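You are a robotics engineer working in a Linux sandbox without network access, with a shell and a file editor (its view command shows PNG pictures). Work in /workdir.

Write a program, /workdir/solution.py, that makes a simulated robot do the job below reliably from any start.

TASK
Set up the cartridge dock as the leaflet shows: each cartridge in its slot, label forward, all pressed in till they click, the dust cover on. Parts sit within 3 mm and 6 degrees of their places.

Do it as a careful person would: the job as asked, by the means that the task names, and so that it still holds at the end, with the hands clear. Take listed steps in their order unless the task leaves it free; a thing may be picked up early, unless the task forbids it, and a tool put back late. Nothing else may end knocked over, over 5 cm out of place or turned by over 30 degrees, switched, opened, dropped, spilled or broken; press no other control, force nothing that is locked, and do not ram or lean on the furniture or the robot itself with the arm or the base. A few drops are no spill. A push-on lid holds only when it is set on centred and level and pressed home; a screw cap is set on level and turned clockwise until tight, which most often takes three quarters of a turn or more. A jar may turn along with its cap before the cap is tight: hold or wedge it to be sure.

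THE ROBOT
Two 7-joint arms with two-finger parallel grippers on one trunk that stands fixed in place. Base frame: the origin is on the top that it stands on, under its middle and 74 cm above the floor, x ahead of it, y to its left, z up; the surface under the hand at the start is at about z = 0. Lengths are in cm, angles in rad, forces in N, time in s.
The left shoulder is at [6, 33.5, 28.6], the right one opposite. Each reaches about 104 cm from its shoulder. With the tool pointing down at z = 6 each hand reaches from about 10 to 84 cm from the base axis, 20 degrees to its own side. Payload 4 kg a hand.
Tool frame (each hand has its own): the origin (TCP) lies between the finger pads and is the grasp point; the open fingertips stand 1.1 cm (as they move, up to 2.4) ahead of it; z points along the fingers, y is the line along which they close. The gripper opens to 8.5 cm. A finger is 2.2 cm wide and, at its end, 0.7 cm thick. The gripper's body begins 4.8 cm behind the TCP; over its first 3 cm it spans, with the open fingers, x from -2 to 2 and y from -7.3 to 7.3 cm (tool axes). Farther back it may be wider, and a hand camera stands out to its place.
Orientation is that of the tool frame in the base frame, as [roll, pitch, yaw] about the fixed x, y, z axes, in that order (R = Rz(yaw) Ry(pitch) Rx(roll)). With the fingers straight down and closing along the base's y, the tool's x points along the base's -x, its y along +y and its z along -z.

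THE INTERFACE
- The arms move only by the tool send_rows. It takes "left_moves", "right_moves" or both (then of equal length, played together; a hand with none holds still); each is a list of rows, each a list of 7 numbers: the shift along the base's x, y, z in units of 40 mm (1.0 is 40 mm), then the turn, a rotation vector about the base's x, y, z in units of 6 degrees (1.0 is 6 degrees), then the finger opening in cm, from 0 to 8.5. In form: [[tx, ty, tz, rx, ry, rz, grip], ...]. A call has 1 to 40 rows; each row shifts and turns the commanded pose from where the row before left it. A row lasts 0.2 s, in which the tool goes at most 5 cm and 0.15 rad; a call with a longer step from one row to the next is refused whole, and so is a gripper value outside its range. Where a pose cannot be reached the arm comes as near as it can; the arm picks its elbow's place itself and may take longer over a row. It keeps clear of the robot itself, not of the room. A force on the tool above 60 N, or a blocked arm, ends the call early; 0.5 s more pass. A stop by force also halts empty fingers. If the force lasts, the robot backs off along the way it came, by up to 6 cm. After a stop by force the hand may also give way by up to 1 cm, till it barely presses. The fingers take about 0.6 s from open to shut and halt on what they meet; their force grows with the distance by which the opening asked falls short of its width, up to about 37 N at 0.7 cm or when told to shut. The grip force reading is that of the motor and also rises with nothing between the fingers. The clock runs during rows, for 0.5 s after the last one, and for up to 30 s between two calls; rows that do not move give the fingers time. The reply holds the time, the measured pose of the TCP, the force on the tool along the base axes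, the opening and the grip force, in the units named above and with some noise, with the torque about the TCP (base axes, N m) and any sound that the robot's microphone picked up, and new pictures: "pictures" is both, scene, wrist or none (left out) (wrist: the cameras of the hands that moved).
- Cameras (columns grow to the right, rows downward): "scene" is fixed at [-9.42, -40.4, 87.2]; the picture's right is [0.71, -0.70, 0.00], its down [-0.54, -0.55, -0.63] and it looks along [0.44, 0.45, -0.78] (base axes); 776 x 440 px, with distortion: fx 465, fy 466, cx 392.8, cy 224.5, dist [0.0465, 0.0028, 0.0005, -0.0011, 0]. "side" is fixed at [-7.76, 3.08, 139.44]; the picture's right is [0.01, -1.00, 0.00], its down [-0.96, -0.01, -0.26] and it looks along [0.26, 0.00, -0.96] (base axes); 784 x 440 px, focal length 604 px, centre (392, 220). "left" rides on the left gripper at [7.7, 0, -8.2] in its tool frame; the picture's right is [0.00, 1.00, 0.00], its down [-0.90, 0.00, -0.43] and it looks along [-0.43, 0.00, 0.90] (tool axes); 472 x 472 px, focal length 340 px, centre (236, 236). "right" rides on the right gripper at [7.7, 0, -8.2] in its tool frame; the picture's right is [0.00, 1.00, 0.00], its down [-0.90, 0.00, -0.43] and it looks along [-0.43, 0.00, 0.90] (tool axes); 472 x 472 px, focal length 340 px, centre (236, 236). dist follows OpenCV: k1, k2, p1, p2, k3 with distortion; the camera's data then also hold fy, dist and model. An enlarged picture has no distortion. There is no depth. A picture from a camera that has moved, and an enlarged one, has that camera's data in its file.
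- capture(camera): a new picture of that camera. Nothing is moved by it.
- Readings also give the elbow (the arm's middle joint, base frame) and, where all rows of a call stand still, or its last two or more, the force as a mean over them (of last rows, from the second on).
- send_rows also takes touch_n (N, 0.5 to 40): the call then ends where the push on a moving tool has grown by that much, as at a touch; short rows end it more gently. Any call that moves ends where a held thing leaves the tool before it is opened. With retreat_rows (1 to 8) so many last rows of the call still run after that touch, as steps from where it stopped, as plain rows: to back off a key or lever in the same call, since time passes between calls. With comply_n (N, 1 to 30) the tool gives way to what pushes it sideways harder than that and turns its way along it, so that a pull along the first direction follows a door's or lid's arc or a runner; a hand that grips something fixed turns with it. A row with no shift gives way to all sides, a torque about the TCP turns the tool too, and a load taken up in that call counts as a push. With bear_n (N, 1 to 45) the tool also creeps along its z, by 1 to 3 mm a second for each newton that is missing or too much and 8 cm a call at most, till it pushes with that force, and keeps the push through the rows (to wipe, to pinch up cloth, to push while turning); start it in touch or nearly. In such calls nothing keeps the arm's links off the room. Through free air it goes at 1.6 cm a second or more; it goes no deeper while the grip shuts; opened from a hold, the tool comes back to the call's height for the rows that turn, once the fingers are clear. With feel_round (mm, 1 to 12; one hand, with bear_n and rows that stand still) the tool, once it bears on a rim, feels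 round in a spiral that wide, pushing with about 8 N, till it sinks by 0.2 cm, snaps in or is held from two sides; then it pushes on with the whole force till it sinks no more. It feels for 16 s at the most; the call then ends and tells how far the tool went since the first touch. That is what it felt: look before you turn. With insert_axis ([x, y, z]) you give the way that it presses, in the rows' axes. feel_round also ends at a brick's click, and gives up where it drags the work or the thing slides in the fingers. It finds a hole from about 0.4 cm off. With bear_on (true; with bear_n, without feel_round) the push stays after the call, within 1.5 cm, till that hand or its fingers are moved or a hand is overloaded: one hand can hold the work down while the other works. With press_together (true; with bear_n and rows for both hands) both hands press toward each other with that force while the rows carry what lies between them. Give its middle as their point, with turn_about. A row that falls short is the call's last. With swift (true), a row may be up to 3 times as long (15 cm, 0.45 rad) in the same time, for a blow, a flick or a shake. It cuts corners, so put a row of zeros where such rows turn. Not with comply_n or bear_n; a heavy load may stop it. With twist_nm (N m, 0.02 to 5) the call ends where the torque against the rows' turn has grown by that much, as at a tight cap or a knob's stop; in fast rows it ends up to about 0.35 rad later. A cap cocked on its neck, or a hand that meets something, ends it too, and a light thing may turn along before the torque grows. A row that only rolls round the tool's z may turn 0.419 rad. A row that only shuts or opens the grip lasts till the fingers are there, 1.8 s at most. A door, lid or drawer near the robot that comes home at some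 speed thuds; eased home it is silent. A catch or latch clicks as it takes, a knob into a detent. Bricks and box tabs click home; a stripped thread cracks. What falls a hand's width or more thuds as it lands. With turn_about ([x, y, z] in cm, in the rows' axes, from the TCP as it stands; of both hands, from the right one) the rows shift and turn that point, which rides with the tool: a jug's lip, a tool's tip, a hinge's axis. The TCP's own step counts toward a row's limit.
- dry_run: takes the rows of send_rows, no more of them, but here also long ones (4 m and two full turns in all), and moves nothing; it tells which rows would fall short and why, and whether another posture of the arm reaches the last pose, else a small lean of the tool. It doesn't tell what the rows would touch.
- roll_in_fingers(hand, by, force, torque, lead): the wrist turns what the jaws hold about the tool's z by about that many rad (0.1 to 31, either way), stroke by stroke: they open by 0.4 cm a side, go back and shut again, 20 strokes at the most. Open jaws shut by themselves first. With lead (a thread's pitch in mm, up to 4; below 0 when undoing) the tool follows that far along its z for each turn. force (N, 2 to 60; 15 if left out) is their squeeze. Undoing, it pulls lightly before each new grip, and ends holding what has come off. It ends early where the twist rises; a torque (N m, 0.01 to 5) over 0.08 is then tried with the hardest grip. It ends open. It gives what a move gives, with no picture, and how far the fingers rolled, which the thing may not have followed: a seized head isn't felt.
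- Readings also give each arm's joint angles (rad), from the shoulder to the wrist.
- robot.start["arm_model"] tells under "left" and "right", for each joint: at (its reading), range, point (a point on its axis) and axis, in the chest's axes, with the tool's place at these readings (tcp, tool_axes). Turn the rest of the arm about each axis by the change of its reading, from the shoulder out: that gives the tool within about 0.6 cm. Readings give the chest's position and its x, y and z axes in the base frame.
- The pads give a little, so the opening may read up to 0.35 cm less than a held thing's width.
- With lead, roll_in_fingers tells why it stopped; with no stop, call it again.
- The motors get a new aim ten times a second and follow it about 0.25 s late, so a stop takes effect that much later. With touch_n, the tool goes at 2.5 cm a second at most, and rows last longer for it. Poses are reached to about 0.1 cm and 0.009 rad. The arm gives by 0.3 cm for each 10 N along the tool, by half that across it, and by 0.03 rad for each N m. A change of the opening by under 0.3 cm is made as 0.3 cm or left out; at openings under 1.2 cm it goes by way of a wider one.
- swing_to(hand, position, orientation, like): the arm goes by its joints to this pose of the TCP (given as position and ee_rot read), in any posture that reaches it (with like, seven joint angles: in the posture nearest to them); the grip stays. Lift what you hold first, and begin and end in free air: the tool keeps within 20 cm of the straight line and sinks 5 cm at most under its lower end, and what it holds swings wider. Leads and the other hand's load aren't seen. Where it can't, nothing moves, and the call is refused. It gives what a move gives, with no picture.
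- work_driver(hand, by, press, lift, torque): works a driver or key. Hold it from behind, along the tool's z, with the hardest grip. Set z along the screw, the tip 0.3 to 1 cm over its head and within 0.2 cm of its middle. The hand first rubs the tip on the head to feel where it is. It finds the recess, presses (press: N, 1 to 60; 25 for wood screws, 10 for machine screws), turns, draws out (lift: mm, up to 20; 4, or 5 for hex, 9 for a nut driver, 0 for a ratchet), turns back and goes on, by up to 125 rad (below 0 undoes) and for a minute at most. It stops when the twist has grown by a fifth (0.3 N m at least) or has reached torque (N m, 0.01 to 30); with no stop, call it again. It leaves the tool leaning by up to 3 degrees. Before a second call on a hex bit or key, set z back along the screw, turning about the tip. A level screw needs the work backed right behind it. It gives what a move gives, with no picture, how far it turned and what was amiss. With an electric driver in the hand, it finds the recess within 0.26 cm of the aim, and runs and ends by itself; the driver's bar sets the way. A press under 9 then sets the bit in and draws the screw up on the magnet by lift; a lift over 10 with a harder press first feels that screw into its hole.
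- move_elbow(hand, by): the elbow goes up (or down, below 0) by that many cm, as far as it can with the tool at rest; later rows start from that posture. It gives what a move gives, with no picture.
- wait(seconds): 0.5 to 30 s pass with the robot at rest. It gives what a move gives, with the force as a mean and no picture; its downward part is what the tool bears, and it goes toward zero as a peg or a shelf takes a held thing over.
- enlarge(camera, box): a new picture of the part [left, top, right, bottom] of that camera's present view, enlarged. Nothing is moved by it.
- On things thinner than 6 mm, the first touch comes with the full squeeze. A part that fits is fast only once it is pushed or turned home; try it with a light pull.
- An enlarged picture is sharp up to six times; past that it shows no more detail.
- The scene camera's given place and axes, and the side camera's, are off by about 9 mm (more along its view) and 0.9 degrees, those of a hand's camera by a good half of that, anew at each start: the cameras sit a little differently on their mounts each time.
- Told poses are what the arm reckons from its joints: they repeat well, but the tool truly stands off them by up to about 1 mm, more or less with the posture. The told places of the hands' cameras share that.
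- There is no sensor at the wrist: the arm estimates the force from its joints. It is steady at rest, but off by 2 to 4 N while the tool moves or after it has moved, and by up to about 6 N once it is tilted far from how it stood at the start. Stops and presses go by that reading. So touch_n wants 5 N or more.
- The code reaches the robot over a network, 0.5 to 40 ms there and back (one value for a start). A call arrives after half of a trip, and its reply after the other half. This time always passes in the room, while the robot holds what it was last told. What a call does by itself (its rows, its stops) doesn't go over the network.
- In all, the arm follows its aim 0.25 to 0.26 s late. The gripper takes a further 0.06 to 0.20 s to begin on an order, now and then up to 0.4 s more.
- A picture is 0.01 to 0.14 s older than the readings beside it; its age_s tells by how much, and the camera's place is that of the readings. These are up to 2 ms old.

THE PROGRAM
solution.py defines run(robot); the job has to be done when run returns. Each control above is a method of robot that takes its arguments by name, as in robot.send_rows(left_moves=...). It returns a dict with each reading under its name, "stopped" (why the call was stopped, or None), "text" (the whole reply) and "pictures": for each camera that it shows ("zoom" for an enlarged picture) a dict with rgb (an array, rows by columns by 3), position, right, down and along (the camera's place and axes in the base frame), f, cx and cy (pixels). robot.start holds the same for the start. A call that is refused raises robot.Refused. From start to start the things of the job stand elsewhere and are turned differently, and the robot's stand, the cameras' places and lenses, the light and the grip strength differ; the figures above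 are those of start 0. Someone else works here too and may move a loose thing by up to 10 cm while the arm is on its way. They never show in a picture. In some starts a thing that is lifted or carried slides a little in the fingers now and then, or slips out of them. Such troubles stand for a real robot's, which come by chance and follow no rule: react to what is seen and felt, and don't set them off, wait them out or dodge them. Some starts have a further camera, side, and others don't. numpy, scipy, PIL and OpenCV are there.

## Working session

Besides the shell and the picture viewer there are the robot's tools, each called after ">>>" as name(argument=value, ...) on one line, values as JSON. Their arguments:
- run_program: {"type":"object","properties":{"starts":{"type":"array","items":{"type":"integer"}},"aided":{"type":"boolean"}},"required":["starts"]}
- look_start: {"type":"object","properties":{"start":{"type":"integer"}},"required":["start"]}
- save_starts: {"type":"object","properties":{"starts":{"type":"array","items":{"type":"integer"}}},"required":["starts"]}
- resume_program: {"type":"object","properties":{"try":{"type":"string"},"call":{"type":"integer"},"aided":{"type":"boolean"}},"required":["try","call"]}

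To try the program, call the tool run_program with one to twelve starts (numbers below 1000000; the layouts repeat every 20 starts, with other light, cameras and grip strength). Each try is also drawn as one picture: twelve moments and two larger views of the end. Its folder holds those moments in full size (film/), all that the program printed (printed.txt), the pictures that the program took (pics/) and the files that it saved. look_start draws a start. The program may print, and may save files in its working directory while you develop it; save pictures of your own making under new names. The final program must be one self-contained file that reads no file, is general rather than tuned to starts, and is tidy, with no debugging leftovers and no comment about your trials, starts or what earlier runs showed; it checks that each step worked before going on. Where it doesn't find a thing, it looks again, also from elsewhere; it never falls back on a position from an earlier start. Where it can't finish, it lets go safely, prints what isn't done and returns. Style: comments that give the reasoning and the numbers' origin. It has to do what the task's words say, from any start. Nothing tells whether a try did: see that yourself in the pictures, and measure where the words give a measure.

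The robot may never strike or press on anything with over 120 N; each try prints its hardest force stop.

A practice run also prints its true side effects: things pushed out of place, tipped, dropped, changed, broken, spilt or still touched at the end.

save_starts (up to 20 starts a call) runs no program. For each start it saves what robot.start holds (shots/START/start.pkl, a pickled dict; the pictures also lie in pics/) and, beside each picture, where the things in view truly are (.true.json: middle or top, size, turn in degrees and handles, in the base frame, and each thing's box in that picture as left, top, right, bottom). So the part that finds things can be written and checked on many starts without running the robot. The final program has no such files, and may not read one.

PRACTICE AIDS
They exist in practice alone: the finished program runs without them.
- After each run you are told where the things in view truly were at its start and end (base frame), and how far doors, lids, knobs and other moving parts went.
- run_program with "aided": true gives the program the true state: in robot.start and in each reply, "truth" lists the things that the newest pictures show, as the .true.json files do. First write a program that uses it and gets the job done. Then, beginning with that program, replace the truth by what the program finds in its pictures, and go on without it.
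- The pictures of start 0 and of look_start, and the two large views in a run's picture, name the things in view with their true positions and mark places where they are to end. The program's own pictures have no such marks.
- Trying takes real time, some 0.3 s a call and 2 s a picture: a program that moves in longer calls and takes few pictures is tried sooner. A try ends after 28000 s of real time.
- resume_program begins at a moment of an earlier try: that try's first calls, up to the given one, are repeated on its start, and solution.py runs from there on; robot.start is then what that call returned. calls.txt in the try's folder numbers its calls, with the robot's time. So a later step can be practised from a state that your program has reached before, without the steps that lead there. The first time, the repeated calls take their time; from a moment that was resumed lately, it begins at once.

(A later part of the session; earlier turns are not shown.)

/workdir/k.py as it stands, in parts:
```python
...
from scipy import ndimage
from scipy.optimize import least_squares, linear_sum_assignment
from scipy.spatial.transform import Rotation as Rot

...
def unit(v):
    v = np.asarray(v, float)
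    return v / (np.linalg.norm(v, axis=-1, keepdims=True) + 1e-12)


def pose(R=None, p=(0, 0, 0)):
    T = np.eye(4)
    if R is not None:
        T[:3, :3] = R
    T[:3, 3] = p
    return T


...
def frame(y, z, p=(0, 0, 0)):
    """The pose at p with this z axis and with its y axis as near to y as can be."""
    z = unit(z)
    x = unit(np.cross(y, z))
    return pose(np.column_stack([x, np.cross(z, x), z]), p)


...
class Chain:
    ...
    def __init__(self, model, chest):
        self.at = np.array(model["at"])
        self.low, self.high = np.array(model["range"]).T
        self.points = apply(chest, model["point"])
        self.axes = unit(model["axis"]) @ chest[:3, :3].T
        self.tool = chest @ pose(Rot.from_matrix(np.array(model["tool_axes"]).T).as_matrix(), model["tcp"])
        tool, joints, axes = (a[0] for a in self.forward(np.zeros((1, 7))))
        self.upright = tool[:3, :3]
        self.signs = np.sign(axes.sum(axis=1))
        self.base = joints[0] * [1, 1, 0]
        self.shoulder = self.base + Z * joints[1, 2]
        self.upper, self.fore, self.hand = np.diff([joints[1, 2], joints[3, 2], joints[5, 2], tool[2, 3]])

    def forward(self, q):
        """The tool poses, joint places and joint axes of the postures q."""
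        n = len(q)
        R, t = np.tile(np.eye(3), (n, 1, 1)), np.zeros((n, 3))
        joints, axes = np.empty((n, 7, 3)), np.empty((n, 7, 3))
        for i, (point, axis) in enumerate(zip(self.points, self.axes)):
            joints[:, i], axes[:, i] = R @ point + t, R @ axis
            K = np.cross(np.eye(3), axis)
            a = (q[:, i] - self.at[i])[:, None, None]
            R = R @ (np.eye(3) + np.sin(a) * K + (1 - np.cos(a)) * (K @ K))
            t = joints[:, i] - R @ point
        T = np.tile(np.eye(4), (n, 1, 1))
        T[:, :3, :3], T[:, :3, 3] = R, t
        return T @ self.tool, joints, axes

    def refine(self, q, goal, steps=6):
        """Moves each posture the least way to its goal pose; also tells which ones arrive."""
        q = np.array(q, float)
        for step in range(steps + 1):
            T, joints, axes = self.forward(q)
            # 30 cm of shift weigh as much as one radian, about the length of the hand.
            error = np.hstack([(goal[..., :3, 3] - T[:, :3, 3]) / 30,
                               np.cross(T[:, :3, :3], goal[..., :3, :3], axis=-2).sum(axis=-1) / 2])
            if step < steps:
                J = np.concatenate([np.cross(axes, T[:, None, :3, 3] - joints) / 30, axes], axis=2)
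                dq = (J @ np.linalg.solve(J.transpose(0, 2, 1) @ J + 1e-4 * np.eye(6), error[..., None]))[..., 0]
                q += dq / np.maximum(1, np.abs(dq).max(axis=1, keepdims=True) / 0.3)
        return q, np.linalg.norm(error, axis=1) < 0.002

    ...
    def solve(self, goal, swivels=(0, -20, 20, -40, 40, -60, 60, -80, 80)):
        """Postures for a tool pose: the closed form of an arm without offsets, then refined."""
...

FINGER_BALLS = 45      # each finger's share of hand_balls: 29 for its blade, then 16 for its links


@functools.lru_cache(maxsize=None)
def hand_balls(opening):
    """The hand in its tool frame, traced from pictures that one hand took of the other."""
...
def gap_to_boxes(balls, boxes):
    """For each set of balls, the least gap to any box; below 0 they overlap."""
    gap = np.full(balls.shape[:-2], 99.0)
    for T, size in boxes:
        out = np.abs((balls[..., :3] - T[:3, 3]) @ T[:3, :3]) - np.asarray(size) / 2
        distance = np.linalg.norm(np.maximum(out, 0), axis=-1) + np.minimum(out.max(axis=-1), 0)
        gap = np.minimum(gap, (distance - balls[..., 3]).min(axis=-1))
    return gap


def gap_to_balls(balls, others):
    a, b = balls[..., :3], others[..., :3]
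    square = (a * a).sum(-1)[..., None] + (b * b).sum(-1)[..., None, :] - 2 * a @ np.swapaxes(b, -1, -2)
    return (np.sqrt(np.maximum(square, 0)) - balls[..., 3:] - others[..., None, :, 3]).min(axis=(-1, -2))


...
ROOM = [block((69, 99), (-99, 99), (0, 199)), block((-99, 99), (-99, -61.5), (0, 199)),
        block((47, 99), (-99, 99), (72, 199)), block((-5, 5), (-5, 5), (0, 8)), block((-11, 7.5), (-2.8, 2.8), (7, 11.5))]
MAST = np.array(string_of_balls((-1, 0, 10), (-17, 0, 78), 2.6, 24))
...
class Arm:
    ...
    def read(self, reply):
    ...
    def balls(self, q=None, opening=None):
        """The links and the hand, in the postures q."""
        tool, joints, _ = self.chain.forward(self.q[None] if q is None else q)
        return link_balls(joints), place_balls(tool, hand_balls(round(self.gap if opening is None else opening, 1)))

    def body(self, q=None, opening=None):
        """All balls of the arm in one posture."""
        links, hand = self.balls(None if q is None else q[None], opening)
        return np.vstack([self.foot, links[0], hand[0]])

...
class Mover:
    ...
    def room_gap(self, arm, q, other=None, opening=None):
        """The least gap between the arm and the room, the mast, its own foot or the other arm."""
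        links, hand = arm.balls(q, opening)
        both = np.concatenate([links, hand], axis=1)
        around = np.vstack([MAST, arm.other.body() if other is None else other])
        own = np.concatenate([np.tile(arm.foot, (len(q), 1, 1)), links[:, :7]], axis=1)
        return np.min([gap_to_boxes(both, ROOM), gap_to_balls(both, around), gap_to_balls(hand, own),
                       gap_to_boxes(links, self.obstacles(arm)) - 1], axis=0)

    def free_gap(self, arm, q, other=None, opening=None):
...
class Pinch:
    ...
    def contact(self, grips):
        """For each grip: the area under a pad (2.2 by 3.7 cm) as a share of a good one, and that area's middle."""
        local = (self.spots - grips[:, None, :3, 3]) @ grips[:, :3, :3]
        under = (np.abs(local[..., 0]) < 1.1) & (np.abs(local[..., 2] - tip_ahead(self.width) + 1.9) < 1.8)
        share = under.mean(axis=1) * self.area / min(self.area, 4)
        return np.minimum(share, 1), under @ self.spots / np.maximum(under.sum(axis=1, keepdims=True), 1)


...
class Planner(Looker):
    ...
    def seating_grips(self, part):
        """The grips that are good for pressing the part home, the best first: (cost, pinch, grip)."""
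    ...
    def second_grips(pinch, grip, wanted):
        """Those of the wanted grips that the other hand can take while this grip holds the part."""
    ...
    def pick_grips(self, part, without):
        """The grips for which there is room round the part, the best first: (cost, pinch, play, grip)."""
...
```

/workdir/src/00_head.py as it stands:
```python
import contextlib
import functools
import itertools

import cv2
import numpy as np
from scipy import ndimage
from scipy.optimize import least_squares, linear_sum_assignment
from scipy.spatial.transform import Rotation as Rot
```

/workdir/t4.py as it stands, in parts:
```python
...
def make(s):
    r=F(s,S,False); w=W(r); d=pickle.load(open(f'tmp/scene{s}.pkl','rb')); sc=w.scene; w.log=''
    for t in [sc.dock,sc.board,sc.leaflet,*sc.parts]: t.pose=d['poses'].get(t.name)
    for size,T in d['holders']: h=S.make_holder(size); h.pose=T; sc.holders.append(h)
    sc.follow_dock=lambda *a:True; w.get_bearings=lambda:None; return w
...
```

```bash
cd /workdir && cat src/70_looks.py; cat fake.py; cat dev.py; cat mkscenes.py; cat c2.py
```

```text
# ----------------------------------------------------------------------------- looking
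# The line of gaze in the tool frame. It runs 14 degrees above the camera's axis, through the middle of
# that part of the picture which the fingers leave free.
GAZE = shift((7.7, 0, -8.2)) @ turn(Y, -11.5) @ turn(Z, 90)
COMPASS = np.pad(circle(8), ((0, 0), (0, 1)))
# Places to look at for the left hand (x, y, lean along x); the right hand takes them mirrored. From 38 cm a
# picture covers 50 by 33 cm, so each spot shows in three of them, from different sides.
SURVEY = ((33, 41, 0.25), (30, 28, -0.2), (31, 15, 0.2), (30, 3, -0.2))
OUTSKIRTS = ((48, 48, 0.4), (30, 52, 0), (18, 46, -0.3), (16, 20, -0.5), (16, 6, -0.3), (46, 8, 0.5), (50, 30, 0.4))
# Till the table has been seen, the hands keep over the height of the tallest loose thing and off the far
# edge, where the leaflet stands. After that, a swing still keeps over whatever may lie about unseen.
UNSEEN = [block((8, 66), (-60, 60), (0, 8)), (shift((57, 0, 13.3)) @ turn(Y, 27), (1, 120, 30))]
CLUTTER = block((8, 66), (-60, 60), (0, 5.5))


class Looker(Mover):
    """Takes pictures with the hand cameras and keeps the scene up to date."""

    def __init__(self, robot):
        super().__init__(robot, self.tall_things)
        self.scene = Scene()

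    def tall_things(self, arm):
        if self.scene.board.pose is None:
            return [TABLE, *UNSEEN]
        tall = [(T, size) for T, size in self.scene.boxes((arm.held,)) if T[2, 3] + np.abs(T[2, :3]) @ size / 2 > 5.5]
        return [TABLE, CLUTTER, *tall, *(UNSEEN[1:] if self.scene.leaflet.pose is None else ())]

    def snap(self, arm):
        self.call("wait", seconds=0.5)      # a picture is older than its readings, so the arm has to be still
        return View(self.call("capture", camera=arm.name)["pictures"][arm.name], arm)

    def viewpoints(self, arm, target, alongs, distance, rights):
        """The postures from which the camera has a free sight of the target: (cost, posture, along, right)."""
        found = []
        for along in unit(alongs):
            eye, short = target - distance * along, target - 3.5 * along
            if hidden(eye, short[None], self.scene.boxes((arm.held,)))[0]:
                continue
            sight = np.array(string_of_balls(eye + 5 * along, short, 1.5, 8))
            for right in rights:
                option = self.posture(arm, frame(np.cross(along, right), along, eye) @ np.linalg.inv(GAZE))
                if option and gap_to_balls(sight, np.vstack([arm.balls(option[0][None])[0][0], arm.foot, MAST])) > 0:
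                    found.append((option[1], option[0], along, right))
        return sorted(found, key=lambda option: option[0])

    def look(self, arm, options):
        """Takes a picture from the first of these viewpoints that can be reached: (view, along, right) or None."""
        for _, q, along, right in options[:3]:
            if self.route(arm, q):
                self.swing(arm, q)
                if not arm.held:
                    self.fingers(arm, 8.5)
                return self.snap(arm), along, right
        return None

    def survey(self, places):
        views = []
        for arm in self.arms:
            self.rest(arm.other)
            for x, y, lean in places:
                target = np.array([x, y * arm.side, 0])
                options = (self.viewpoints(arm, target, [lean * X - Z], 38, (X, -X))
                           or self.viewpoints(arm, target, 0.3 * COMPASS - Z, 34, COMPASS[::2]))
                if seen := self.look(arm, options):
                    views.append(seen[0])
        return views

    def inspect(self, target, distance):
        """Three pictures of a place, from directions 30 degrees or more apart."""
        views, used = [], []
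        arms = sorted(self.arms, key=lambda arm: (arm.held is not None, -arm.side * target[1]))
        # Near the robot's feet and the leaflet, the usual lean of 24 degrees may be out of reach.
        for arm, leans, rights in [(arm, *choice) for arm in arms
                                   for choice in (((0.45,), COMPASS[::2]), ((0.15, 0.45, 0.9), COMPASS[1::2]))]:
            while len(views) < 3:
                self.rest(arm.other)
                alongs = [lean * way - Z for lean in leans for way in COMPASS]
                alongs = [along for along in alongs if all(angle_between(along, old) > 30 for old in used)]
                seen = alongs and self.look(arm, self.viewpoints(arm, target, alongs, distance, rights))
                if not seen:
                    break
                views.append(seen[0])
                used.append(seen[1])
        return views

    def get_bearings(self):
        """Surveys the table, calibrates both cameras on the dock and finds the things."""
        views = self.survey(SURVEY)
        for arm in self.arms:
            own = [view for view in views if view.arm is arm]
            if not own:
                raise Setback(f"the {arm.name} camera had no view of the table")
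            arm.white = balance(own)
        for view in views:
            view.develop()
        dock = self.scene.find_dock(views)
        if dock is None:
            views += self.survey(OUTSKIRTS)
            dock = self.scene.find_dock(views)
        if dock is None:
            raise Setback("the dock was not found")
        # A picture from above, one from aslant and one turned half round tell the camera's errors from the dock's place.
        for arm in self.arms[::-1]:
            self.rest(arm.other)
            rights = (X, -X)
            for along in (-Z, 0.5 * X - Z, -Z):
                if seen := self.look(arm, self.viewpoints(arm, dock[:3, 3], [along], 20, (Y, -Y) if along[0] else rights)):
                    views.append(seen[0])
                    rights = rights if along[0] else (-seen[2],)
        self.scene.dock.pose = dock
        calibrate(self.scene.dock, views)
        if support(self.scene.dock, self.scene.dock.pose, views)[0] < 0.5:
            raise Setback("the pictures of the dock do not agree")
        self.scene.find_board(views)
        self.scene.find_leaflet(views)
        for part, places in self.scene.review(views).items():
            part.hint = places[0] if places else dock[:3, 3]

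    def locate(self, part):
        """Measures a part from close by; if it is not where it was, looks round there and then everywhere."""
        visited, surveys = [], [SURVEY, OUTSKIRTS]
        places = [] if part.hint is None else [part.hint]
        for _ in range(9):
            places = [place for place in places if all(np.linalg.norm((place - old)[:2]) > 3 for old in visited)]
            close = part.pose is not None or bool(visited)
            if part.pose is not None or places:
                target = part.pose[:3, 3] if part.pose is not None else places.pop(0)
                views = self.inspect(target, 23 if close else 32)
                visited.append(target if close else np.full(3, 999.0))
            elif surveys:
                target, views = None, self.survey(surveys.pop(0))
            else:
                break
            places = self.scene.review(views, target).get(part, [])[:2] + places if views else places
            if part.pose is not None and target is not None and close:
                if part.views[0] not in views:      # neither found nor plainly gone
                    part.pose = None
                elif np.linalg.norm(part.pose[:3, 3] - target) < 6:
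                    return
        part.pose = part.hint = None
        raise Setback(f"the {part.name} was not found")

    def refind_dock(self):
        for views in (lambda: self.inspect(self.scene.dock.pose[:3, 3], 36), lambda: self.survey(SURVEY)):
            views = views()
            if self.scene.follow_dock(views):
                return
            T = self.scene.find_dock(views)
            if T is not None and self.scene.follow_dock(views, T, (1.5, 1.0, 0.6, 0.4, 0.2, 0.15)):
                return
        raise Setback("the dock was not found again")

    def confirm(self, part, view):
        """Checks that a part and its neighbours are still where they were, and sharpens its pose."""
        blockers = self.scene.blockers(part, part.pose)
        alone = fit(part, part.pose, [view], (0.5, 0.3, 0.2), blockers, free=(0, 1, 5))
        moved = [other for other in self.scene.loose() if other.pose is not None
                 and apart(other.pose, part.pose)[0] < 15 and self.scene.missing(other, [view])]
        share, count = support(part, alone, [view], blockers)
        if moved or apart(alone, part.pose)[0] > 0.45 or (share < 0.3 and count > 25):
            raise Setback(f"the {(moved or [part])[0].name} is not where it was")
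        part.views = part.views[-4:] + [view]
        part.pose = fit(part, part.pose, part.views, (0.3, 0.2, 0.15), blockers)

    def check_grip(self, arm, view):
        """Measures how the part sits in the hand. The pads leave it free to slide and to turn between them."""
        part, axes = arm.held, arm.tool[:3, :3]
        blockers = self.scene.blockers(part, part.pose)
        slides = np.array([arm.tool @ shift((x, 0, z)) @ turn(Y, angle) for x in np.arange(-1.5, 1.6, 0.5)
                           for z in np.arange(-1, 2.6, 0.5) for angle in range(-40, 41, 10)]) @ np.linalg.inv(arm.grip)
        guesses = part.pose, slides[evidence(part, slides, [view], blockers)[0].argmax()]
        poses = [fit(part, T, [view], (0.5, 0.3, 0.2, 0.15), blockers, (0, 2, 4), axes) for T in guesses]
        ratings = [self.scene.rate(part, T, [view], blockers) for T in poses]
        if max(ratings):
            part.pose = poses[ratings[1] > 1.25 * ratings[0]]
            arm.grip = np.linalg.solve(part.pose, arm.tool)
        part.views = [view]
import numpy as np,dev,copy
from scipy.spatial.transform import Rotation as Rot
class Fake:
    class Refused(Exception): pass
    def __init__(s,n,S,verbose=True):
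        s.S=S; s.start=dev.load(n); s.o=dict(s.start); s.v=verbose; s.t=0
        s.ch={h:S.Chain(s.start['arm_model'][h],S.pose(np.array(s.start['chest axes']).T,s.start['chest position'])) for h in('left','right')}
    def setq(s,h,q):
        T=s.ch[h].forward(np.array(q)[None])[0][0]
        s.o=dict(s.o); s.o.update({h+'_joint angles':list(q),h+'_position':T[:3,3].tolist(),h+'_ee_rot':Rot.from_matrix(T[:3,:3]).as_euler('xyz').tolist(),'time_s':s.t,'stopped':None,'text':''}); return s.o
    def swing_to(s,hand,position,orientation,like):
        d=abs(np.array(like)-s.o[hand+'_joint angles']).max(); s.t+=.6+d*3
        if s.v: print('  swing',hand,np.round(position,1),np.round(like,2),round(d,2))
        return s.setq(hand,like)
    def send_rows(s,**k):
        for h in s.ch:
            if h+'_moves' in k:
                q=np.array(s.o[h+'_joint angles'])[None]; T=s.ch[h].forward(q)[0][0]
                for r in k[h+'_moves']:
                    T[:3,3]+=4*np.array(r[:3]); T[:3,:3]=Rot.from_rotvec(np.radians(6*np.array(r[3:6]))).as_matrix()@T[:3,:3]; q,ok=s.ch[h].refine(q,T); s.t+=.2
                s.t+=.5; s.setq(h,q[0]); s.o[h+'_finger_gap']=r[6]
        return s.o
    def wait(s,seconds): return s.o
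import pickle,json,glob,cv2,numpy as np
from scipy.spatial.transform import Rotation as Rot
np.set_printoptions(precision=3,suppress=True,linewidth=170)
def load(s): return pickle.load(open(f'shots/{s}/start.pkl','rb'))
def truth(s):
    T={}
    for f in glob.glob(f'shots/{s}/pics/*.true.json'):
        for t in json.load(open(f))['things']: T[t['name'].replace(' design cartridge','')]=t
    return T
def ray(p,uv):
    K=np.array([[p['f'],0,p['cx']],[0,p.get('fy',p['f']),p['cy']],[0,0,1]])
    x=cv2.undistortPoints(np.array([[uv]],float),K,np.array(p.get('dist',np.zeros(5)),float))[0,0]
    return x[0]*p['right']+x[1]*p['down']+p['along']
def hit(p,uv,val,ax=2):
    d=ray(p,uv); return p['position']+d*(val-p['position'][ax])/d[ax]
def fk(m,q):
    R=np.eye(3); t=np.zeros(3); P=[]
    for a,pt,q0,qi in zip(m['axis'],m['point'],m['at'],q):
        pt=np.array(pt); P.append(R@pt+t)
        r=Rot.from_rotvec(np.array(a)/np.linalg.norm(a)*(qi-q0)).as_matrix()
        t=R@(pt-r@pt)+t; R=R@r
    P.append(R@np.array(m['tcp'])+t)
    return np.array(P)+[0,0,28.59],R@np.array(m['tool_axes']).T
def data(s):
    d=pickle.load(open(sorted(glob.glob(f'runs/*_start{s}/data.pkl'))[0],'rb'))
    for v in d['views']: v['rgb']=cv2.imdecode(v['rgb'],1)
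    return d
def sheet(ims,nc,sc=1,out='tmp/m.png',rgb=True):
    ims=[np.dstack([i]*3) if i.ndim==2 else i for i in ims]
    ims=[np.clip(i*255,0,255).astype('u1') if i.dtype!=np.uint8 else i for i in ims]
    h,w=ims[0].shape[:2]; h=int(h*sc); w=int(w*sc)
    ims=[cv2.resize(i,(w,h),interpolation=cv2.INTER_CUBIC if sc>1 else cv2.INTER_AREA) for i in ims]
    while len(ims)%nc: ims.append(ims[0]*0)
    m=np.vstack([np.hstack(ims[j:j+nc]) for j in range(0,len(ims),nc)])
    cv2.imwrite(out,m[:,:,::-1] if rgb else m)
def views(s,S,d=None):
    d=d or data(s); arms={n:S.Arm(n,d['start']) for n in('left','right')}; arms['left'].other,arms['right'].other=arms['right'],arms['left']
    V={}
    for a in arms.values(): a.white=np.array([228.,203,193])
    for v in d['views']:
        for n,a in arms.items(): a.q,a.tool,a.gap=v['q'][n],v['T'][n],v['gap'][n]
        V[v['name']]=S.View(v,arms[v['hand']]); V[v['name']].name=v['name']
    return V,arms,d['truth']
def draw(S,v,things,im=None,sc=2):
    im=cv2.resize(np.ascontiguousarray(v.rgb),None,fx=sc,fy=sc,interpolation=cv2.INTER_CUBIC) if im is None else im
    for t,T in things:
        if T is None: continue
        for s in list(t.solids)+list(t.marks):
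            P=S.apply(T,s.vertices)
            if v.depth(P).min()<1.5: continue
            h=cv2.convexHull((((v.project(P)+.5)*sc-.5)*8).astype('i4'))
            cv2.polylines(im,[h],True,(0,255,255) if s is t.body else (255,255,0),1,cv2.LINE_AA,3)
    return im
def crop(S,v,things,c,half=6,n=300):
    u=v.project(np.array(c)[None])[0]; r=half*v.f/v.depth(np.array(c)); sc=n/2/r
    im=draw(S,v,things,sc=sc); return cv2.getRectSubPix(im,(n,n),tuple(map(float,(u+.5)*sc)))
from dev import *
import k as S,time,sys
from c2 import setup
from c5 import key,errs,rep
for s in map(int,sys.argv[1:]):
    V,arms,T,sc,cv=setup(s); t0=time.time(); sc.review(cv); a=rep(sc.parts,T,.4); t1=time.time()
    for p in sc.parts:
        vs=[v for k,v in V.items() if k.startswith('insp_'+key(p))]
        if vs: sc.review(vs,np.array(T[key(p)]['centre']))
    print(s,len(sc.holders),a[0],rep(sc.parts,T),round(t1-t0),round(time.time()-t1),flush=True)
    for p in sc.parts:
        e=errs(p,T); t=T[key(p)]
        if e is None or np.abs(e[:3]).max()>.4:
            p.pose=S.shift(t['centre'])@S.turn(S.Z,t['yaw']+90)@S.turn(S.Y,-t['tilt'])@S.shift(-p.middle)
    pickle.dump(dict(poses={t.name:t.pose for t in sc.things() if t.name!='holder'},holders=[(h.body.size[:2],h.pose) for h in sc.holders]),open(f'tmp/scene{s%20}.pkl','wb'))
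from dev import *
import k as S,time
def setup(s):
    V,arms,T=views(s,S)
    sv=[v for n,v in V.items() if n.startswith('survey')]
    for a in arms.values(): a.white=S.balance([v for v in sv if v.arm is a])
    for v in V.values(): v.develop()

    sc=S.Scene()
    sc.dock.pose=sc.find_dock(sv)
    cv=[v for n,v in V.items() if n.startswith(('cal','survey'))]
    S.calibrate(sc.dock,cv)
    for v in V.values(): v.place()
    sc.find_board(cv); sc.find_leaflet(cv)
    return V,arms,T,sc,cv
def err(p,T):
    t=T[{'knob':'selector knob'}.get(p.name,p.name.replace(' cartridge',''))]
    if p.pose is None: return 'LOST'
    c=S.apply(p.pose,(p.vertices.min(0)+p.vertices.max(0))/2); tilt=S.angle_between(p.pose[:3,2],S.Z)
    yaw=(np.degrees(np.arctan2(p.pose[1,1],p.pose[0,1]))-t['yaw']+90)%180-90
    return f"{np.round(c-t['centre'],2).tolist()} t{tilt-t['tilt']:.0f} y{yaw if p.name!='knob' else 0:.0f}"
if __name__=='__main__':
  ims=[]
  for s in range(20,30):
    t0=time.time(); V,arms,T,sc,cv=setup(s); t1=time.time()
    print(s,(sc.dock.pose[:2,3]-T['cartridge dock']['centre'][:2]).round(2),[a.offset[:2].round(2) for a in arms.values()],np.round([S.support(sc.dock,sc.dock.pose,[v])[0] for v in cv if v.name[0]=='c'],2),'board',(sc.board.pose[:2,3]-T['blue project board']['centre'][:2]).round(2),'leaf',None if sc.leaflet.pose is None else (sc.leaflet.pose[:2,3]-T['dock leaflet']['centre'][:2]).round(1))
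    for p in sc.parts[:7]: sc.search(p,cv)
    t2=time.time(); sc.find_holders(cv); t3=time.time()
    for p in sc.parts[:6:-1]: sc.search(p,cv)
    print('   ',len(sc.holders),[p.name[:3]+' '+err(p,T) for p in sc.parts],np.diff([t0,t1,t2,t3,time.time()]).round(1))
    if s in(20,22,26,29): ims+=[draw(S,V[n],[(t,t.pose) for t in sc.things()],sc=1.3) for n in('survey_left1','survey_left2','survey_right2')]
  sheet(ims,3,1)
```

View /workdir/start0/pics/000_scene.png

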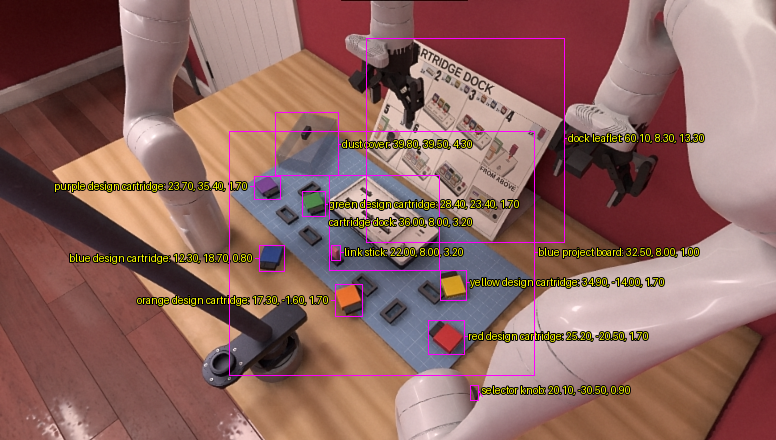

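```bash
cd /workdir && cat src/*.py > k.py && cp k.py tmp/k_vis.py && (OMP_NUM_THREADS=1 python mkscenes.py 36 37 21 25 2>&1 | tail -5) & cd /workdir && sleep 1 && OMP_NUM_THREADS=1 python -m cProfile -o tmp/prof.out t4.py 0 && python -c "
import pstats;pstats.Stats('tmp/prof.out').sort_stats('cumtime').print_stats(28)" | cut -c1-150 | tail -34; wait
```

```text
0 390 cpu 42  |pur r:w4.2 t11 a0.5 l:w1.6 t58 a1.0 ins t0 |yel l:w4.2 t2 a0.3 narrow r:w1.6 t45 a1.0 ins t0 |gre r:w4.2 t4 a0.5 l:w1.6 t52 a1.0 ins t0 |red l:w4.2 t3 a0.5 r:w1.6 t45 a1.0 ins t0 |blu r:w4.2 t2 a0.8 l:w1.6 t45 a1.0 ins t0 |ora l:w4.2 t2 a0.6 narrow r:w1.6 t52 a1.0 ins t0 |lin r:w0.9 t1 a0.9 ins t0 |kno l:w2.8 t1 a0.9 ins t0 |dus l:w1.4 t1 a0.7 ins t0
   Ordered by: cumulative time
   List reduced from 2646 to 28 due to restriction <28>

   ncalls  tottime  percall  cumtime  percall filename:lineno(function)
    529/1    0.004    0.000   42.517   42.517 {built-in method builtins.exec}
        1    0.000    0.000   42.517   42.517 t4.py:1(<module>)
       28    0.000    0.000   41.939    1.498 /workdir/k.py:1752(attempt)
        1    0.000    0.000   41.902   41.902 /workdir/k.py:1763(work)
       24    0.000    0.000   41.902    1.746 /workdir/k.py:1723(step)
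        9    0.000    0.000   30.026    3.336 t4.py:23(fetch)
        9    0.001    0.000   30.026    3.336 /workdir/k.py:1628(fetch)
        9    0.010    0.001   28.504    3.167 /workdir/k.py:1469(plan_pick)
     1054    0.093    0.000   24.644    0.023 /workdir/k.py:347(reach_in)
      410    0.017    0.000   18.915    0.046 /workdir/k.py:1412(plan_seating)
     3968    0.086    0.000   14.251    0.004 /workdir/k.py:311(room_gap)
     4332    0.680    0.000   13.052    0.003 /workdir/k.py:104(refine)
    48083    4.200    0.000   12.572    0.000 /workdir/k.py:195(gap_to_boxes)
    30890    4.142    0.000   12.205    0.000 /workdir/k.py:89(forward)
    25996    8.073    0.000    8.763    0.000 /workdir/k.py:205(gap_to_balls)
   700475    8.159    0.000    8.159    0.000 {method 'reduce' of 'numpy.ufunc' objects}
        6    0.005    0.001    7.633    1.272 /workdir/k.py:1504(plan_handover)
     1378    0.024    0.000    6.608    0.005 /workdir/k.py:1383(hand_gap)
     1162    0.049    0.000    6.014    0.005 /workdir/k.py:1400(seating_cost)
   187952    0.069    0.000    5.200    0.000 {method 'max' of 'numpy.ndarray' objects}
      238    0.060    0.000    4.329    0.018 /workdir/k.py:1432(second_grips)
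     1054    0.076    0.000    4.223    0.004 /workdir/k.py:122(solve)
       15    0.008    0.001    3.646    0.243 /workdir/k.py:1423(seating_grips)


36 7 [] ([], array([0.09, 0.05, 0.05, 1.51, 0.75]), 'dz', np.float64(0.0)) 12 13
37 7 [] ([], array([0.04, 0.08, 0.17, 2.22, 0.64]), 'dz', np.float64(-0.01)) 13 11
21 7 [] ([], array([0.11, 0.12, 0.13, 2.59, 0.57]), 'dz', np.float64(-0.05)) 9 0
25 7 [] (['kno [-0.2, 0.0, 0.0, 5.9, 0.0]'], array([0.09, 0.08, 0.09, 2.29, 0.93]), 'dz', np.float64(-0.05)) 11 0
```

```bash
cd /workdir && python - <<'E'
import re
def sub(f,a,b,c=1):
    s=open(f).read(); assert a in s,(f,a); open(f,'w').write(s.replace(a,b) if c==0 else s.replace(a,b,c))
sub('src/10_geom.py','def pose(R=None','''def cross(a, b):
    """As np.cross, which is slow on small arrays."""
    return a[..., [1, 2, 0]] * b[..., [2, 0, 1]] - a[..., [2, 0, 1]] * b[..., [1, 2, 0]]


def pose(R=None''')
sub('src/20_kin.py','''        self.tool = chest @''','''        self.skews = cross(np.eye(3), self.axes[:, None])
        self.tool = chest @''')
sub('src/20_kin.py','''        for i, (point, axis) in enumerate(zip(self.points, self.axes)):
            joints[:, i], axes[:, i] = R @ point + t, R @ axis
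            K = np.cross(np.eye(3), axis)
            a = (q[:, i] - self.at[i])[:, None, None]
            R = R @ (np.eye(3) + np.sin(a) * K + (1 - np.cos(a)) * (K @ K))
''','''        a = (q - self.at)[..., None, None]
        turns = np.eye(3) + np.sin(a) * self.skews + (1 - np.cos(a)) * (self.skews @ self.skews)
        for i, (point, axis) in enumerate(zip(self.points, self.axes)):
            joints[:, i], axes[:, i] = R @ point + t, R @ axis
            R = R @ turns[:, i]
''')
sub('src/20_kin.py','''            error = np.hstack([(goal[..., :3, 3] - T[:, :3, 3]) / 30,
                               np.cross(T[:, :3, :3], goal[..., :3, :3], axis=-2).sum(axis=-1) / 2])
            if step < steps:
                J = np.concatenate([np.cross(axes, T[:, None, :3, 3] - joints) / 30, axes], axis=2)
                dq = (J @ np.linalg.solve(J.transpose(0, 2, 1) @ J + 1e-4 * np.eye(6), error[..., None]))[..., 0]
                q += dq / np.maximum(1, np.abs(dq).max(axis=1, keepdims=True) / 0.3)
''','''            error = np.hstack([(goal[:3, 3] - T[:, :3, 3]) / 30,
                               cross(T[:, :3, :3].transpose(0, 2, 1), goal[:3, :3].T).sum(axis=1) / 2])
            if step == steps or np.all(np.abs(error) < 1e-4):
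                break
            J = np.concatenate([cross(axes, T[:, None, :3, 3] - joints) / 30, axes], axis=2)
            dq = (J @ np.linalg.solve(J.transpose(0, 2, 1) @ J + 1e-4 * np.eye(6), error[..., None]))[..., 0]
            q += dq / np.maximum(1, np.abs(dq).max(axis=1, keepdims=True) / 0.3)
''')
sub('src/20_kin.py','to its goal pose','to the goal pose')
sub('src/20_kin.py','np.cross','cross',0)
sub('src/10_geom.py','''    x = unit(np.cross(y, z))
    return pose(np.column_stack([x, np.cross(z, x), z]), p)''','''    x = unit(cross(y, z))
    return pose(np.column_stack([x, cross(z, x), z]), p)''')
sub('src/55_fit.py','np.cross','cross',0); sub('src/70_looks.py','np.cross','cross',0)
sub('src/30_body.py','''    gap = np.full(balls.shape[:-2], 99.0)
    for T, size in boxes:
        out = np.abs((balls[..., :3] - T[:3, 3]) @ T[:3, :3]) - np.asarray(size) / 2
        distance = np.linalg.norm(np.maximum(out, 0), axis=-1) + np.minimum(out.max(axis=-1), 0)
        gap = np.minimum(gap, (distance - balls[..., 3]).min(axis=-1))
    return gap
''','''    centres, distance = np.ascontiguousarray(balls[..., :3].reshape(-1, 3).T), 99.0
    for T, size in boxes:
        out = np.abs(T[:3, :3].T @ (centres - T[:3, 3:])) - np.reshape(size, (3, 1)) / 2
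        distance = np.minimum(distance, np.sqrt((np.maximum(out, 0) ** 2).sum(axis=0)) + np.minimum(out.max(axis=0), 0))
    return (distance - balls[..., 3].ravel()).reshape(balls.shape[:-1]).min(axis=-1)
''')
sub('src/30_body.py','''    a, b = balls[..., :3], others[..., :3]
    square = (a * a).sum(-1)[..., None] + (b * b).sum(-1)[..., None, :] - 2 * a @ np.swapaxes(b, -1, -2)
    return (np.sqrt(np.maximum(square, 0)) - balls[..., 3:] - others[..., None, :, 3]).min(axis=(-1, -2))
''','''    """For each set of balls, the least gap to any of the other balls."""
    distance = (cdist(others[:, :3], balls[..., :3].reshape(-1, 3)) - others[:, 3:]).min(axis=0)
    return (distance.reshape(balls.shape[:-1]) - balls[..., 3]).min(axis=-1)
''')
sub('src/00_head.py','from scipy.optimize import least_squares, linear_sum_assignment\n','from scipy.spatial.distance import cdist\n')
sub('src/40_arms.py','''        around = np.vstack([MAST, arm.other.body() if other is None else other])
        own = np.concatenate([np.tile(arm.foot, (len(q), 1, 1)), links[:, :7]], axis=1)
        return np.min([gap_to_boxes(both, ROOM), gap_to_balls(both, around), gap_to_balls(hand, own),
                       gap_to_boxes(links, self.obstacles(arm)) - 1], axis=0)
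''','''        around = np.vstack([MAST, arm.other.body() if other is None else other])
        own = [gap_to_balls(balls, np.vstack([arm.foot, upper])) for balls, upper in zip(hand, links[:, :7])]
        return np.min([gap_to_boxes(both, ROOM), gap_to_balls(both, around), own,
                       gap_to_boxes(links, self.obstacles(arm)) - 1], axis=0)
''')
sub('src/40_arms.py','''        links, hand = arm.balls(q, opening)
        both''','''        links, hand = arm.balls(q, opening)
        hand = hand[:, COARSE]
        both''')
sub('src/30_body.py','''FINGER_BALLS = 45      # each finger's share of hand_balls: 29 for its blade, then 16 for its links
''','''FINGER_BALLS = 45      # each finger's share of hand_balls: 29 for its blade, then 16 for its links
COARSE = np.r_[6:FINGER_BALLS:2, FINGER_BALLS + 6:2 * FINGER_BALLS:2, 2 * FINGER_BALLS:105]     # enough for wide gaps
''')
E
grep -n "least_squares\|linear_sum" src/*.py; cat src/*.py > k.py; python -c "
import k;print(len(k.hand_balls(0)))"; OMP_NUM_THREADS=1 python -m cProfile -o tmp/prof.out t4.py 0 && python -c "
import pstats;pstats.Stats('tmp/prof.out').sort_stats('cumtime').print_stats(24)" | cut -c1-150 | tail -24
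```

```text
105
0 390 cpu 16  |pur r:w4.2 t11 a0.5 l:w1.6 t58 a1.0 ins t0 |yel l:w4.2 t2 a0.3 narrow r:w1.6 t45 a1.0 ins t0 |gre r:w4.2 t4 a0.5 l:w1.6 t52 a1.0 ins t0 |red l:w4.2 t3 a0.5 r:w1.6 t45 a1.0 ins t0 |blu r:w4.2 t2 a0.8 l:w1.6 t45 a1.0 ins t0 |ora l:w4.2 t2 a0.6 narrow r:w1.6 t52 a1.0 ins t0 |lin r:w0.9 t1 a0.9 ins t0 |kno l:w2.8 t1 a0.9 ins t0 |dus l:w1.4 t1 a0.7 ins t0
       28    0.000    0.000   16.144    0.577 /workdir/k.py:1760(attempt)
        1    0.000    0.000   16.131   16.131 /workdir/k.py:1771(work)
       24    0.000    0.000   16.131    0.672 /workdir/k.py:1731(step)
        9    0.000    0.000   12.475    1.386 t4.py:23(fetch)
        9    0.001    0.000   12.475    1.386 /workdir/k.py:1636(fetch)
        9    0.008    0.001   12.158    1.351 /workdir/k.py:1477(plan_pick)
     1054    0.059    0.000    8.436    0.008 /workdir/k.py:355(reach_in)
      410    0.012    0.000    7.248    0.018 /workdir/k.py:1420(plan_seating)
     3968    0.172    0.000    6.303    0.002 /workdir/k.py:318(room_gap)
    95869    0.910    0.000    5.119    0.000 /workdir/k.py:212(gap_to_balls)
      238    0.054    0.000    3.793    0.016 /workdir/k.py:1440(second_grips)
    48083    2.480    0.000    3.468    0.000 /workdir/k.py:203(gap_to_boxes)
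    95869    3.227    0.000    3.228    0.000 {built-in method scipy.spatial._distance_pybind.cdist_euclidean}
        6    0.004    0.001    2.429    0.405 /workdir/k.py:1512(plan_handover)
     4332    0.316    0.000    2.316    0.001 /workdir/k.py:110(refine)
     1162    0.039    0.000    2.160    0.002 /workdir/k.py:1408(seating_cost)
    18922    1.579    0.000    1.934    0.000 /workdir/k.py:95(forward)
     1378    0.017    0.000    1.651    0.001 /workdir/k.py:1391(hand_gap)
    16832    0.119    0.000    1.628    0.000 /workdir/k.py:1385(hand_sweep)
    91270    0.757    0.000    1.323    0.000 /workdir/k.py:188(place_balls)
   689106    1.238    0.000    1.238    0.000 {method 'reduce' of 'numpy.ufunc' objects}
```

```bash
cd /workdir && cat > t5.py <<'E'
from t4 import *
w=make(int(sys.argv[1])); p=w.scene.parts[int(sys.argv[2])]
print(p.pose.round(2))
wanted=w.seating_grips(p)
print('wanted',len(wanted)); 
for c,pi,g in wanted[:14]: print('  ',round(c,2),pi.width,g[:3,3].round(2),g[:3,2].round(2),g[:3,0].round(1),pi.contact(g[None])[0].round(2))
G=w.pick_grips(p,())
print(len(G))
for c,pi,play,g in G[:40]:
    sec=w.second_grips(pi,g,wanted)
    print(round(c,2),pi.width,play,g[:3,3].round(2),g[:3,2].round(2),g[:3,0].round(1),pi.contact(g[None])[0].round(2),'|',[(round(x[0],1),x[2][:3,3].round(1).tolist(),x[2][:3,2].round(1).tolist()) for x in sec[:1]])
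E
python t5.py 0 3
```

```text
[[ -0.05  -1.     0.04  25.21]
 [ -0.03  -0.04  -1.   -21.11]
 [  1.    -0.05  -0.03   1.79]
 [  0.     0.     0.     1.  ]]
wanted 430
   0.0 1.6 [-0.   -0.    2.66] [ 0.  0. -1.] [-0. -1. -0.] [1.]
   0.0 1.6 [-0.   -0.    2.26] [ 0.  0. -1.] [-0. -1. -0.] [1.]
   0.0 1.6 [-0.   -0.    2.66] [ 0.  0. -1.] [-0.  1.  0.] [1.]
   0.0 1.6 [-0.   -0.    2.26] [ 0.  0. -1.] [-0.  1.  0.] [1.]
   0.0 1.6 [-0.   -0.    1.86] [ 0.  0. -1.] [-0. -1. -0.] [1.]
   0.0 1.6 [-0.   -0.    1.86] [ 0.  0. -1.] [-0.  1.  0.] [1.]
   0.62 4.2 [-0.    0.    1.66] [ 0.  0. -1.] [-1.  0. -0.] [0.79]
   0.62 4.2 [-0.    0.    1.66] [ 0.  0. -1.] [1. 0. 0.] [0.79]
   0.77 1.6 [-0.   -0.    3.06] [ 0.  0. -1.] [-0. -1. -0.] [0.74]
   0.77 1.6 [-0.   -0.    3.06] [ 0.  0. -1.] [-0.  1.  0.] [0.74]
   1.1 4.2 [-0.    0.    2.06] [ 0.  0. -1.] [-1.  0. -0.] [0.63]
   1.1 4.2 [-0.    0.    2.06] [ 0.  0. -1.] [1. 0. 0.] [0.63]
   1.22 1.6 [-0.   -0.    3.36] [ 0.  0. -1.] [-0. -1. -0.] [0.59]
   1.22 1.6 [-0.   -0.    3.36] [ 0.  0. -1.] [-0.  1.  0.] [0.59]
354
2.37 4.2 1.2 [ 1.86  0.   -0.5 ] [-1.  0. -0.] [-0.  0.  1.] [0.48] | [(np.float64(0.0), [-0.0, -0.0, 2.7], [0.0, 0.0, -1.0])]
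2.37 4.2 1.2 [ 1.86  0.   -0.5 ] [-1.  0. -0.] [ 0.  0. -1.] [0.48] | [(np.float64(0.0), [-0.0, -0.0, 2.7], [0.0, 0.0, -1.0])]
2.4 4.2 1.2 [1.86 0.   0.  ] [-1.  0. -0.] [-0.  0.  1.] [0.53] | [(np.float64(0.0), [-0.0, -0.0, 2.7], [0.0, 0.0, -1.0])]
2.4 4.2 1.2 [1.86 0.   0.  ] [-1.  0. -0.] [ 0.  0. -1.] [0.53] | [(np.float64(0.0), [-0.0, -0.0, 2.7], [0.0, 0.0, -1.0])]
2.51 4.2 1.2 [ 1.56  0.   -1.5 ] [-1.  0. -0.] [-0.  0.  1.] [0.48] | [(np.float64(0.0), [-0.0, -0.0, 2.7], [0.0, 0.0, -1.0])]
2.51 4.2 1.2 [ 1.56  0.   -1.5 ] [-1.  0. -0.] [ 0.  0. -1.] [0.48] | [(np.float64(0.0), [-0.0, -0.0, 2.7], [0.0, 0.0, -1.0])]
2.64 4.2 1.2 [ 1.86  0.   -1.  ] [-1.  0. -0.] [-0.  0.  1.] [0.42] | [(np.float64(0.0), [-0.0, -0.0, 2.7], [0.0, 0.0, -1.0])]
2.64 4.2 1.2 [ 1.86  0.   -1.  ] [-1.  0. -0.] [ 0.  0. -1.] [0.42] | [(np.float64(0.0), [-0.0, -0.0, 2.7], [0.0, 0.0, -1.0])]
2.89 4.2 1.2 [ 2.16  0.   -0.5 ] [-1.  0. -0.] [-0.  0.  1.] [0.36] | [(np.float64(0.0), [-0.0, -0.0, 2.7], [0.0, 0.0, -1.0])]
2.89 4.2 1.2 [ 2.16  0.   -0.5 ] [-1.  0. -0.] [ 0.  0. -1.] [0.36] | [(np.float64(0.0), [-0.0, -0.0, 2.7], [0.0, 0.0, -1.0])]
2.91 4.2 1.2 [1.86 0.   0.5 ] [-1.  0. -0.] [-0.  0.  1.] [0.48] | [(np.float64(0.0), [-0.0, -0.0, 2.7], [0.0, 0.0, -1.0])]
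2.91 4.2 1.2 [1.86 0.   0.5 ] [-1.  0. -0.] [ 0.  0. -1.] [0.48] | [(np.float64(0.0), [-0.0, -0.0, 2.7], [0.0, 0.0, -1.0])]
2.95 4.2 1.2 [ 1.84  0.   -1.01] [-0.97  0.    0.26] [0.3 0.  1. ] [0.46] | [(np.float64(0.0), [-0.0, -0.0, 2.7], [0.0, 0.0, -1.0])]
2.95 4.2 1.2 [ 1.84  0.   -1.01] [-0.97  0.    0.26] [-0.3  0.  -1. ] [0.46] | [(np.float64(0.0), [-0.0, -0.0, 2.7], [0.0, 0.0, -1.0])]
2.95 4.2 1.2 [2.16 0.   0.  ] [-1.  0. -0.] [-0.  0.  1.] [0.4] | [(np.float64(0.0), [-0.0, -0.0, 2.7], [0.0, 0.0, -1.0])]
2.95 4.2 1.2 [2.16 0.   0.  ] [-1.  0. -0.] [ 0.  0. -1.] [0.4] | [(np.float64(0.0), [-0.0, -0.0, 2.7], [0.0, 0.0, -1.0])]
2.99 4.2 1.2 [ 1.71  0.   -1.49] [-0.97  0.    0.26] [0.3 0.  1. ] [0.48] | [(np.float64(0.0), [-0.0, -0.0, 2.7], [0.0, 0.0, -1.0])]
2.99 4.2 1.2 [ 1.71  0.   -1.49] [-0.97  0.    0.26] [-0.3  0.  -1. ] [0.48] | [(np.float64(0.0), [-0.0, -0.0, 2.7], [0.0, 0.0, -1.0])]
3.1 4.2 1.2 [ 2.16  0.   -1.  ] [-1.  0. -0.] [-0.  0.  1.] [0.32] | [(np.float64(0.0), [-0.0, -0.0, 2.7], [0.0, 0.0, -1.0])]
3.1 4.2 1.2 [ 2.16  0.   -1.  ] [-1.  0. -0.] [ 0.  0. -1.] [0.32] | [(np.float64(0.0), [-0.0, -0.0, 2.7], [0.0, 0.0, -1.0])]
3.1 4.2 1.2 [ 1.84  0.   -0.54] [-0.97  0.   -0.26] [-0.3  0.   1. ] [0.46] | [(np.float64(2.1), [-0.0, -0.0, 2.7], [0.0, 0.0, -1.0])]
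3.1 4.2 1.2 [ 1.84  0.   -0.54] [-0.97  0.   -0.26] [ 0.3  0.  -1. ] [0.46] | [(np.float64(0.0), [-0.0, -0.0, 2.7], [0.0, 0.0, -1.0])]
3.16 4.2 1.2 [ 1.86  0.   -1.5 ] [-1.  0. -0.] [-0.  0.  1.] [0.32] | [(np.float64(0.0), [-0.0, -0.0, 2.7], [0.0, 0.0, -1.0])]
3.16 4.2 1.2 [ 1.86  0.   -1.5 ] [-1.  0. -0.] [ 0.  0. -1.] [0.32] | [(np.float64(0.0), [-0.0, -0.0, 2.7], [0.0, 0.0, -1.0])]
3.31 4.2 1.2 [1.86 0.   1.  ] [-1.  0. -0.] [-0.  0.  1.] [0.42] | [(np.float64(0.0), [-0.0, -0.0, 2.7], [0.0, 0.0, -1.0])]
3.31 4.2 1.2 [1.86 0.   1.  ] [-1.  0. -0.] [ 0.  0. -1.] [0.42] | [(np.float64(0.0), [-0.0, -0.0, 2.7], [0.0, 0.0, -1.0])]
3.38 4.2 1.2 [ 1.97  0.   -0.53] [-0.97  0.    0.26] [0.3 0.  1. ] [0.4] | [(np.float64(0.0), [-0.0, -0.0, 2.7], [0.0, 0.0, -1.0])]
3.38 4.2 1.2 [ 1.97  0.   -0.53] [-0.97  0.    0.26] [-0.3  0.  -1. ] [0.4] | [(np.float64(0.0), [-0.0, -0.0, 2.7], [0.0, 0.0, -1.0])]
3.4 4.2 1.2 [2.16 0.   0.5 ] [-1.  0. -0.] [-0.  0.  1.] [0.36] | [(np.float64(0.0), [-0.0, -0.0, 2.7], [0.0, 0.0, -1.0])]
3.4 4.2 1.2 [2.16 0.   0.5 ] [-1.  0. -0.] [ 0.  0. -1.] [0.36] | [(np.float64(0.0), [-0.0, -0.0, 2.7], [0.0, 0.0, -1.0])]
3.6 4.2 1.2 [ 2.13  0.   -1.09] [-0.97  0.    0.26] [0.3 0.  1. ] [0.32] | [(np.float64(0.0), [-0.0, -0.0, 2.7], [0.0, 0.0, -1.0])]
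3.6 4.2 1.2 [ 2.13  0.   -1.09] [-0.97  0.    0.26] [-0.3  0.  -1. ] [0.32] | [(np.float64(0.0), [-0.0, -0.0, 2.7], [0.0, 0.0, -1.0])]
3.6 4.2 1.2 [1.84 0.   0.54] [-0.97  0.    0.26] [0.3 0.  1. ] [0.46] | [(np.float64(0.0), [-0.0, -0.0, 2.7], [0.0, 0.0, -1.0])]
3.6 4.2 1.2 [1.84 0.   0.54] [-0.97  0.    0.26] [-0.3  0.  -1. ] [0.46] | [(np.float64(0.0), [-0.0, -0.0, 2.7], [0.0, 0.0, -1.0])]
3.62 4.2 1.2 [ 2.    0.   -1.57] [-0.97  0.    0.26] [0.3 0.  1. ] [0.33] | [(np.float64(0.0), [-0.0, -0.0, 2.7], [0.0, 0.0, -1.0])]
3.62 4.2 1.2 [ 2.    0.   -1.57] [-0.97  0.    0.26] [-0.3  0.  -1. ] [0.33] | [(np.float64(0.0), [-0.0, -0.0, 2.7], [0.0, 0.0, -1.0])]
3.7 4.2 1.2 [1.84 0.   1.01] [-0.97  0.   -0.26] [-0.3  0.   1. ] [0.46] | [(np.float64(2.1), [-0.0, -0.0, 2.7], [0.0, 0.0, -1.0])]
3.7 4.2 1.2 [1.84 0.   1.01] [-0.97  0.   -0.26] [ 0.3  0.  -1. ] [0.46] | [(np.float64(0.0), [-0.0, -0.0, 2.7], [0.0, 0.0, -1.0])]
3.74 4.2 1.2 [1.97 0.   0.53] [-0.97  0.   -0.26] [-0.3  0.   1. ] [0.4] | [(np.float64(1.6), [-0.0, -0.0, 2.7], [0.0, 0.0, -1.0])]
3.74 4.2 1.2 [1.97 0.   0.53] [-0.97  0.   -0.26] [ 0.3  0.  -1. ] [0.4] | [(np.float64(0.0), [-0.0, -0.0, 2.7], [0.0, 0.0, -1.0])]
```

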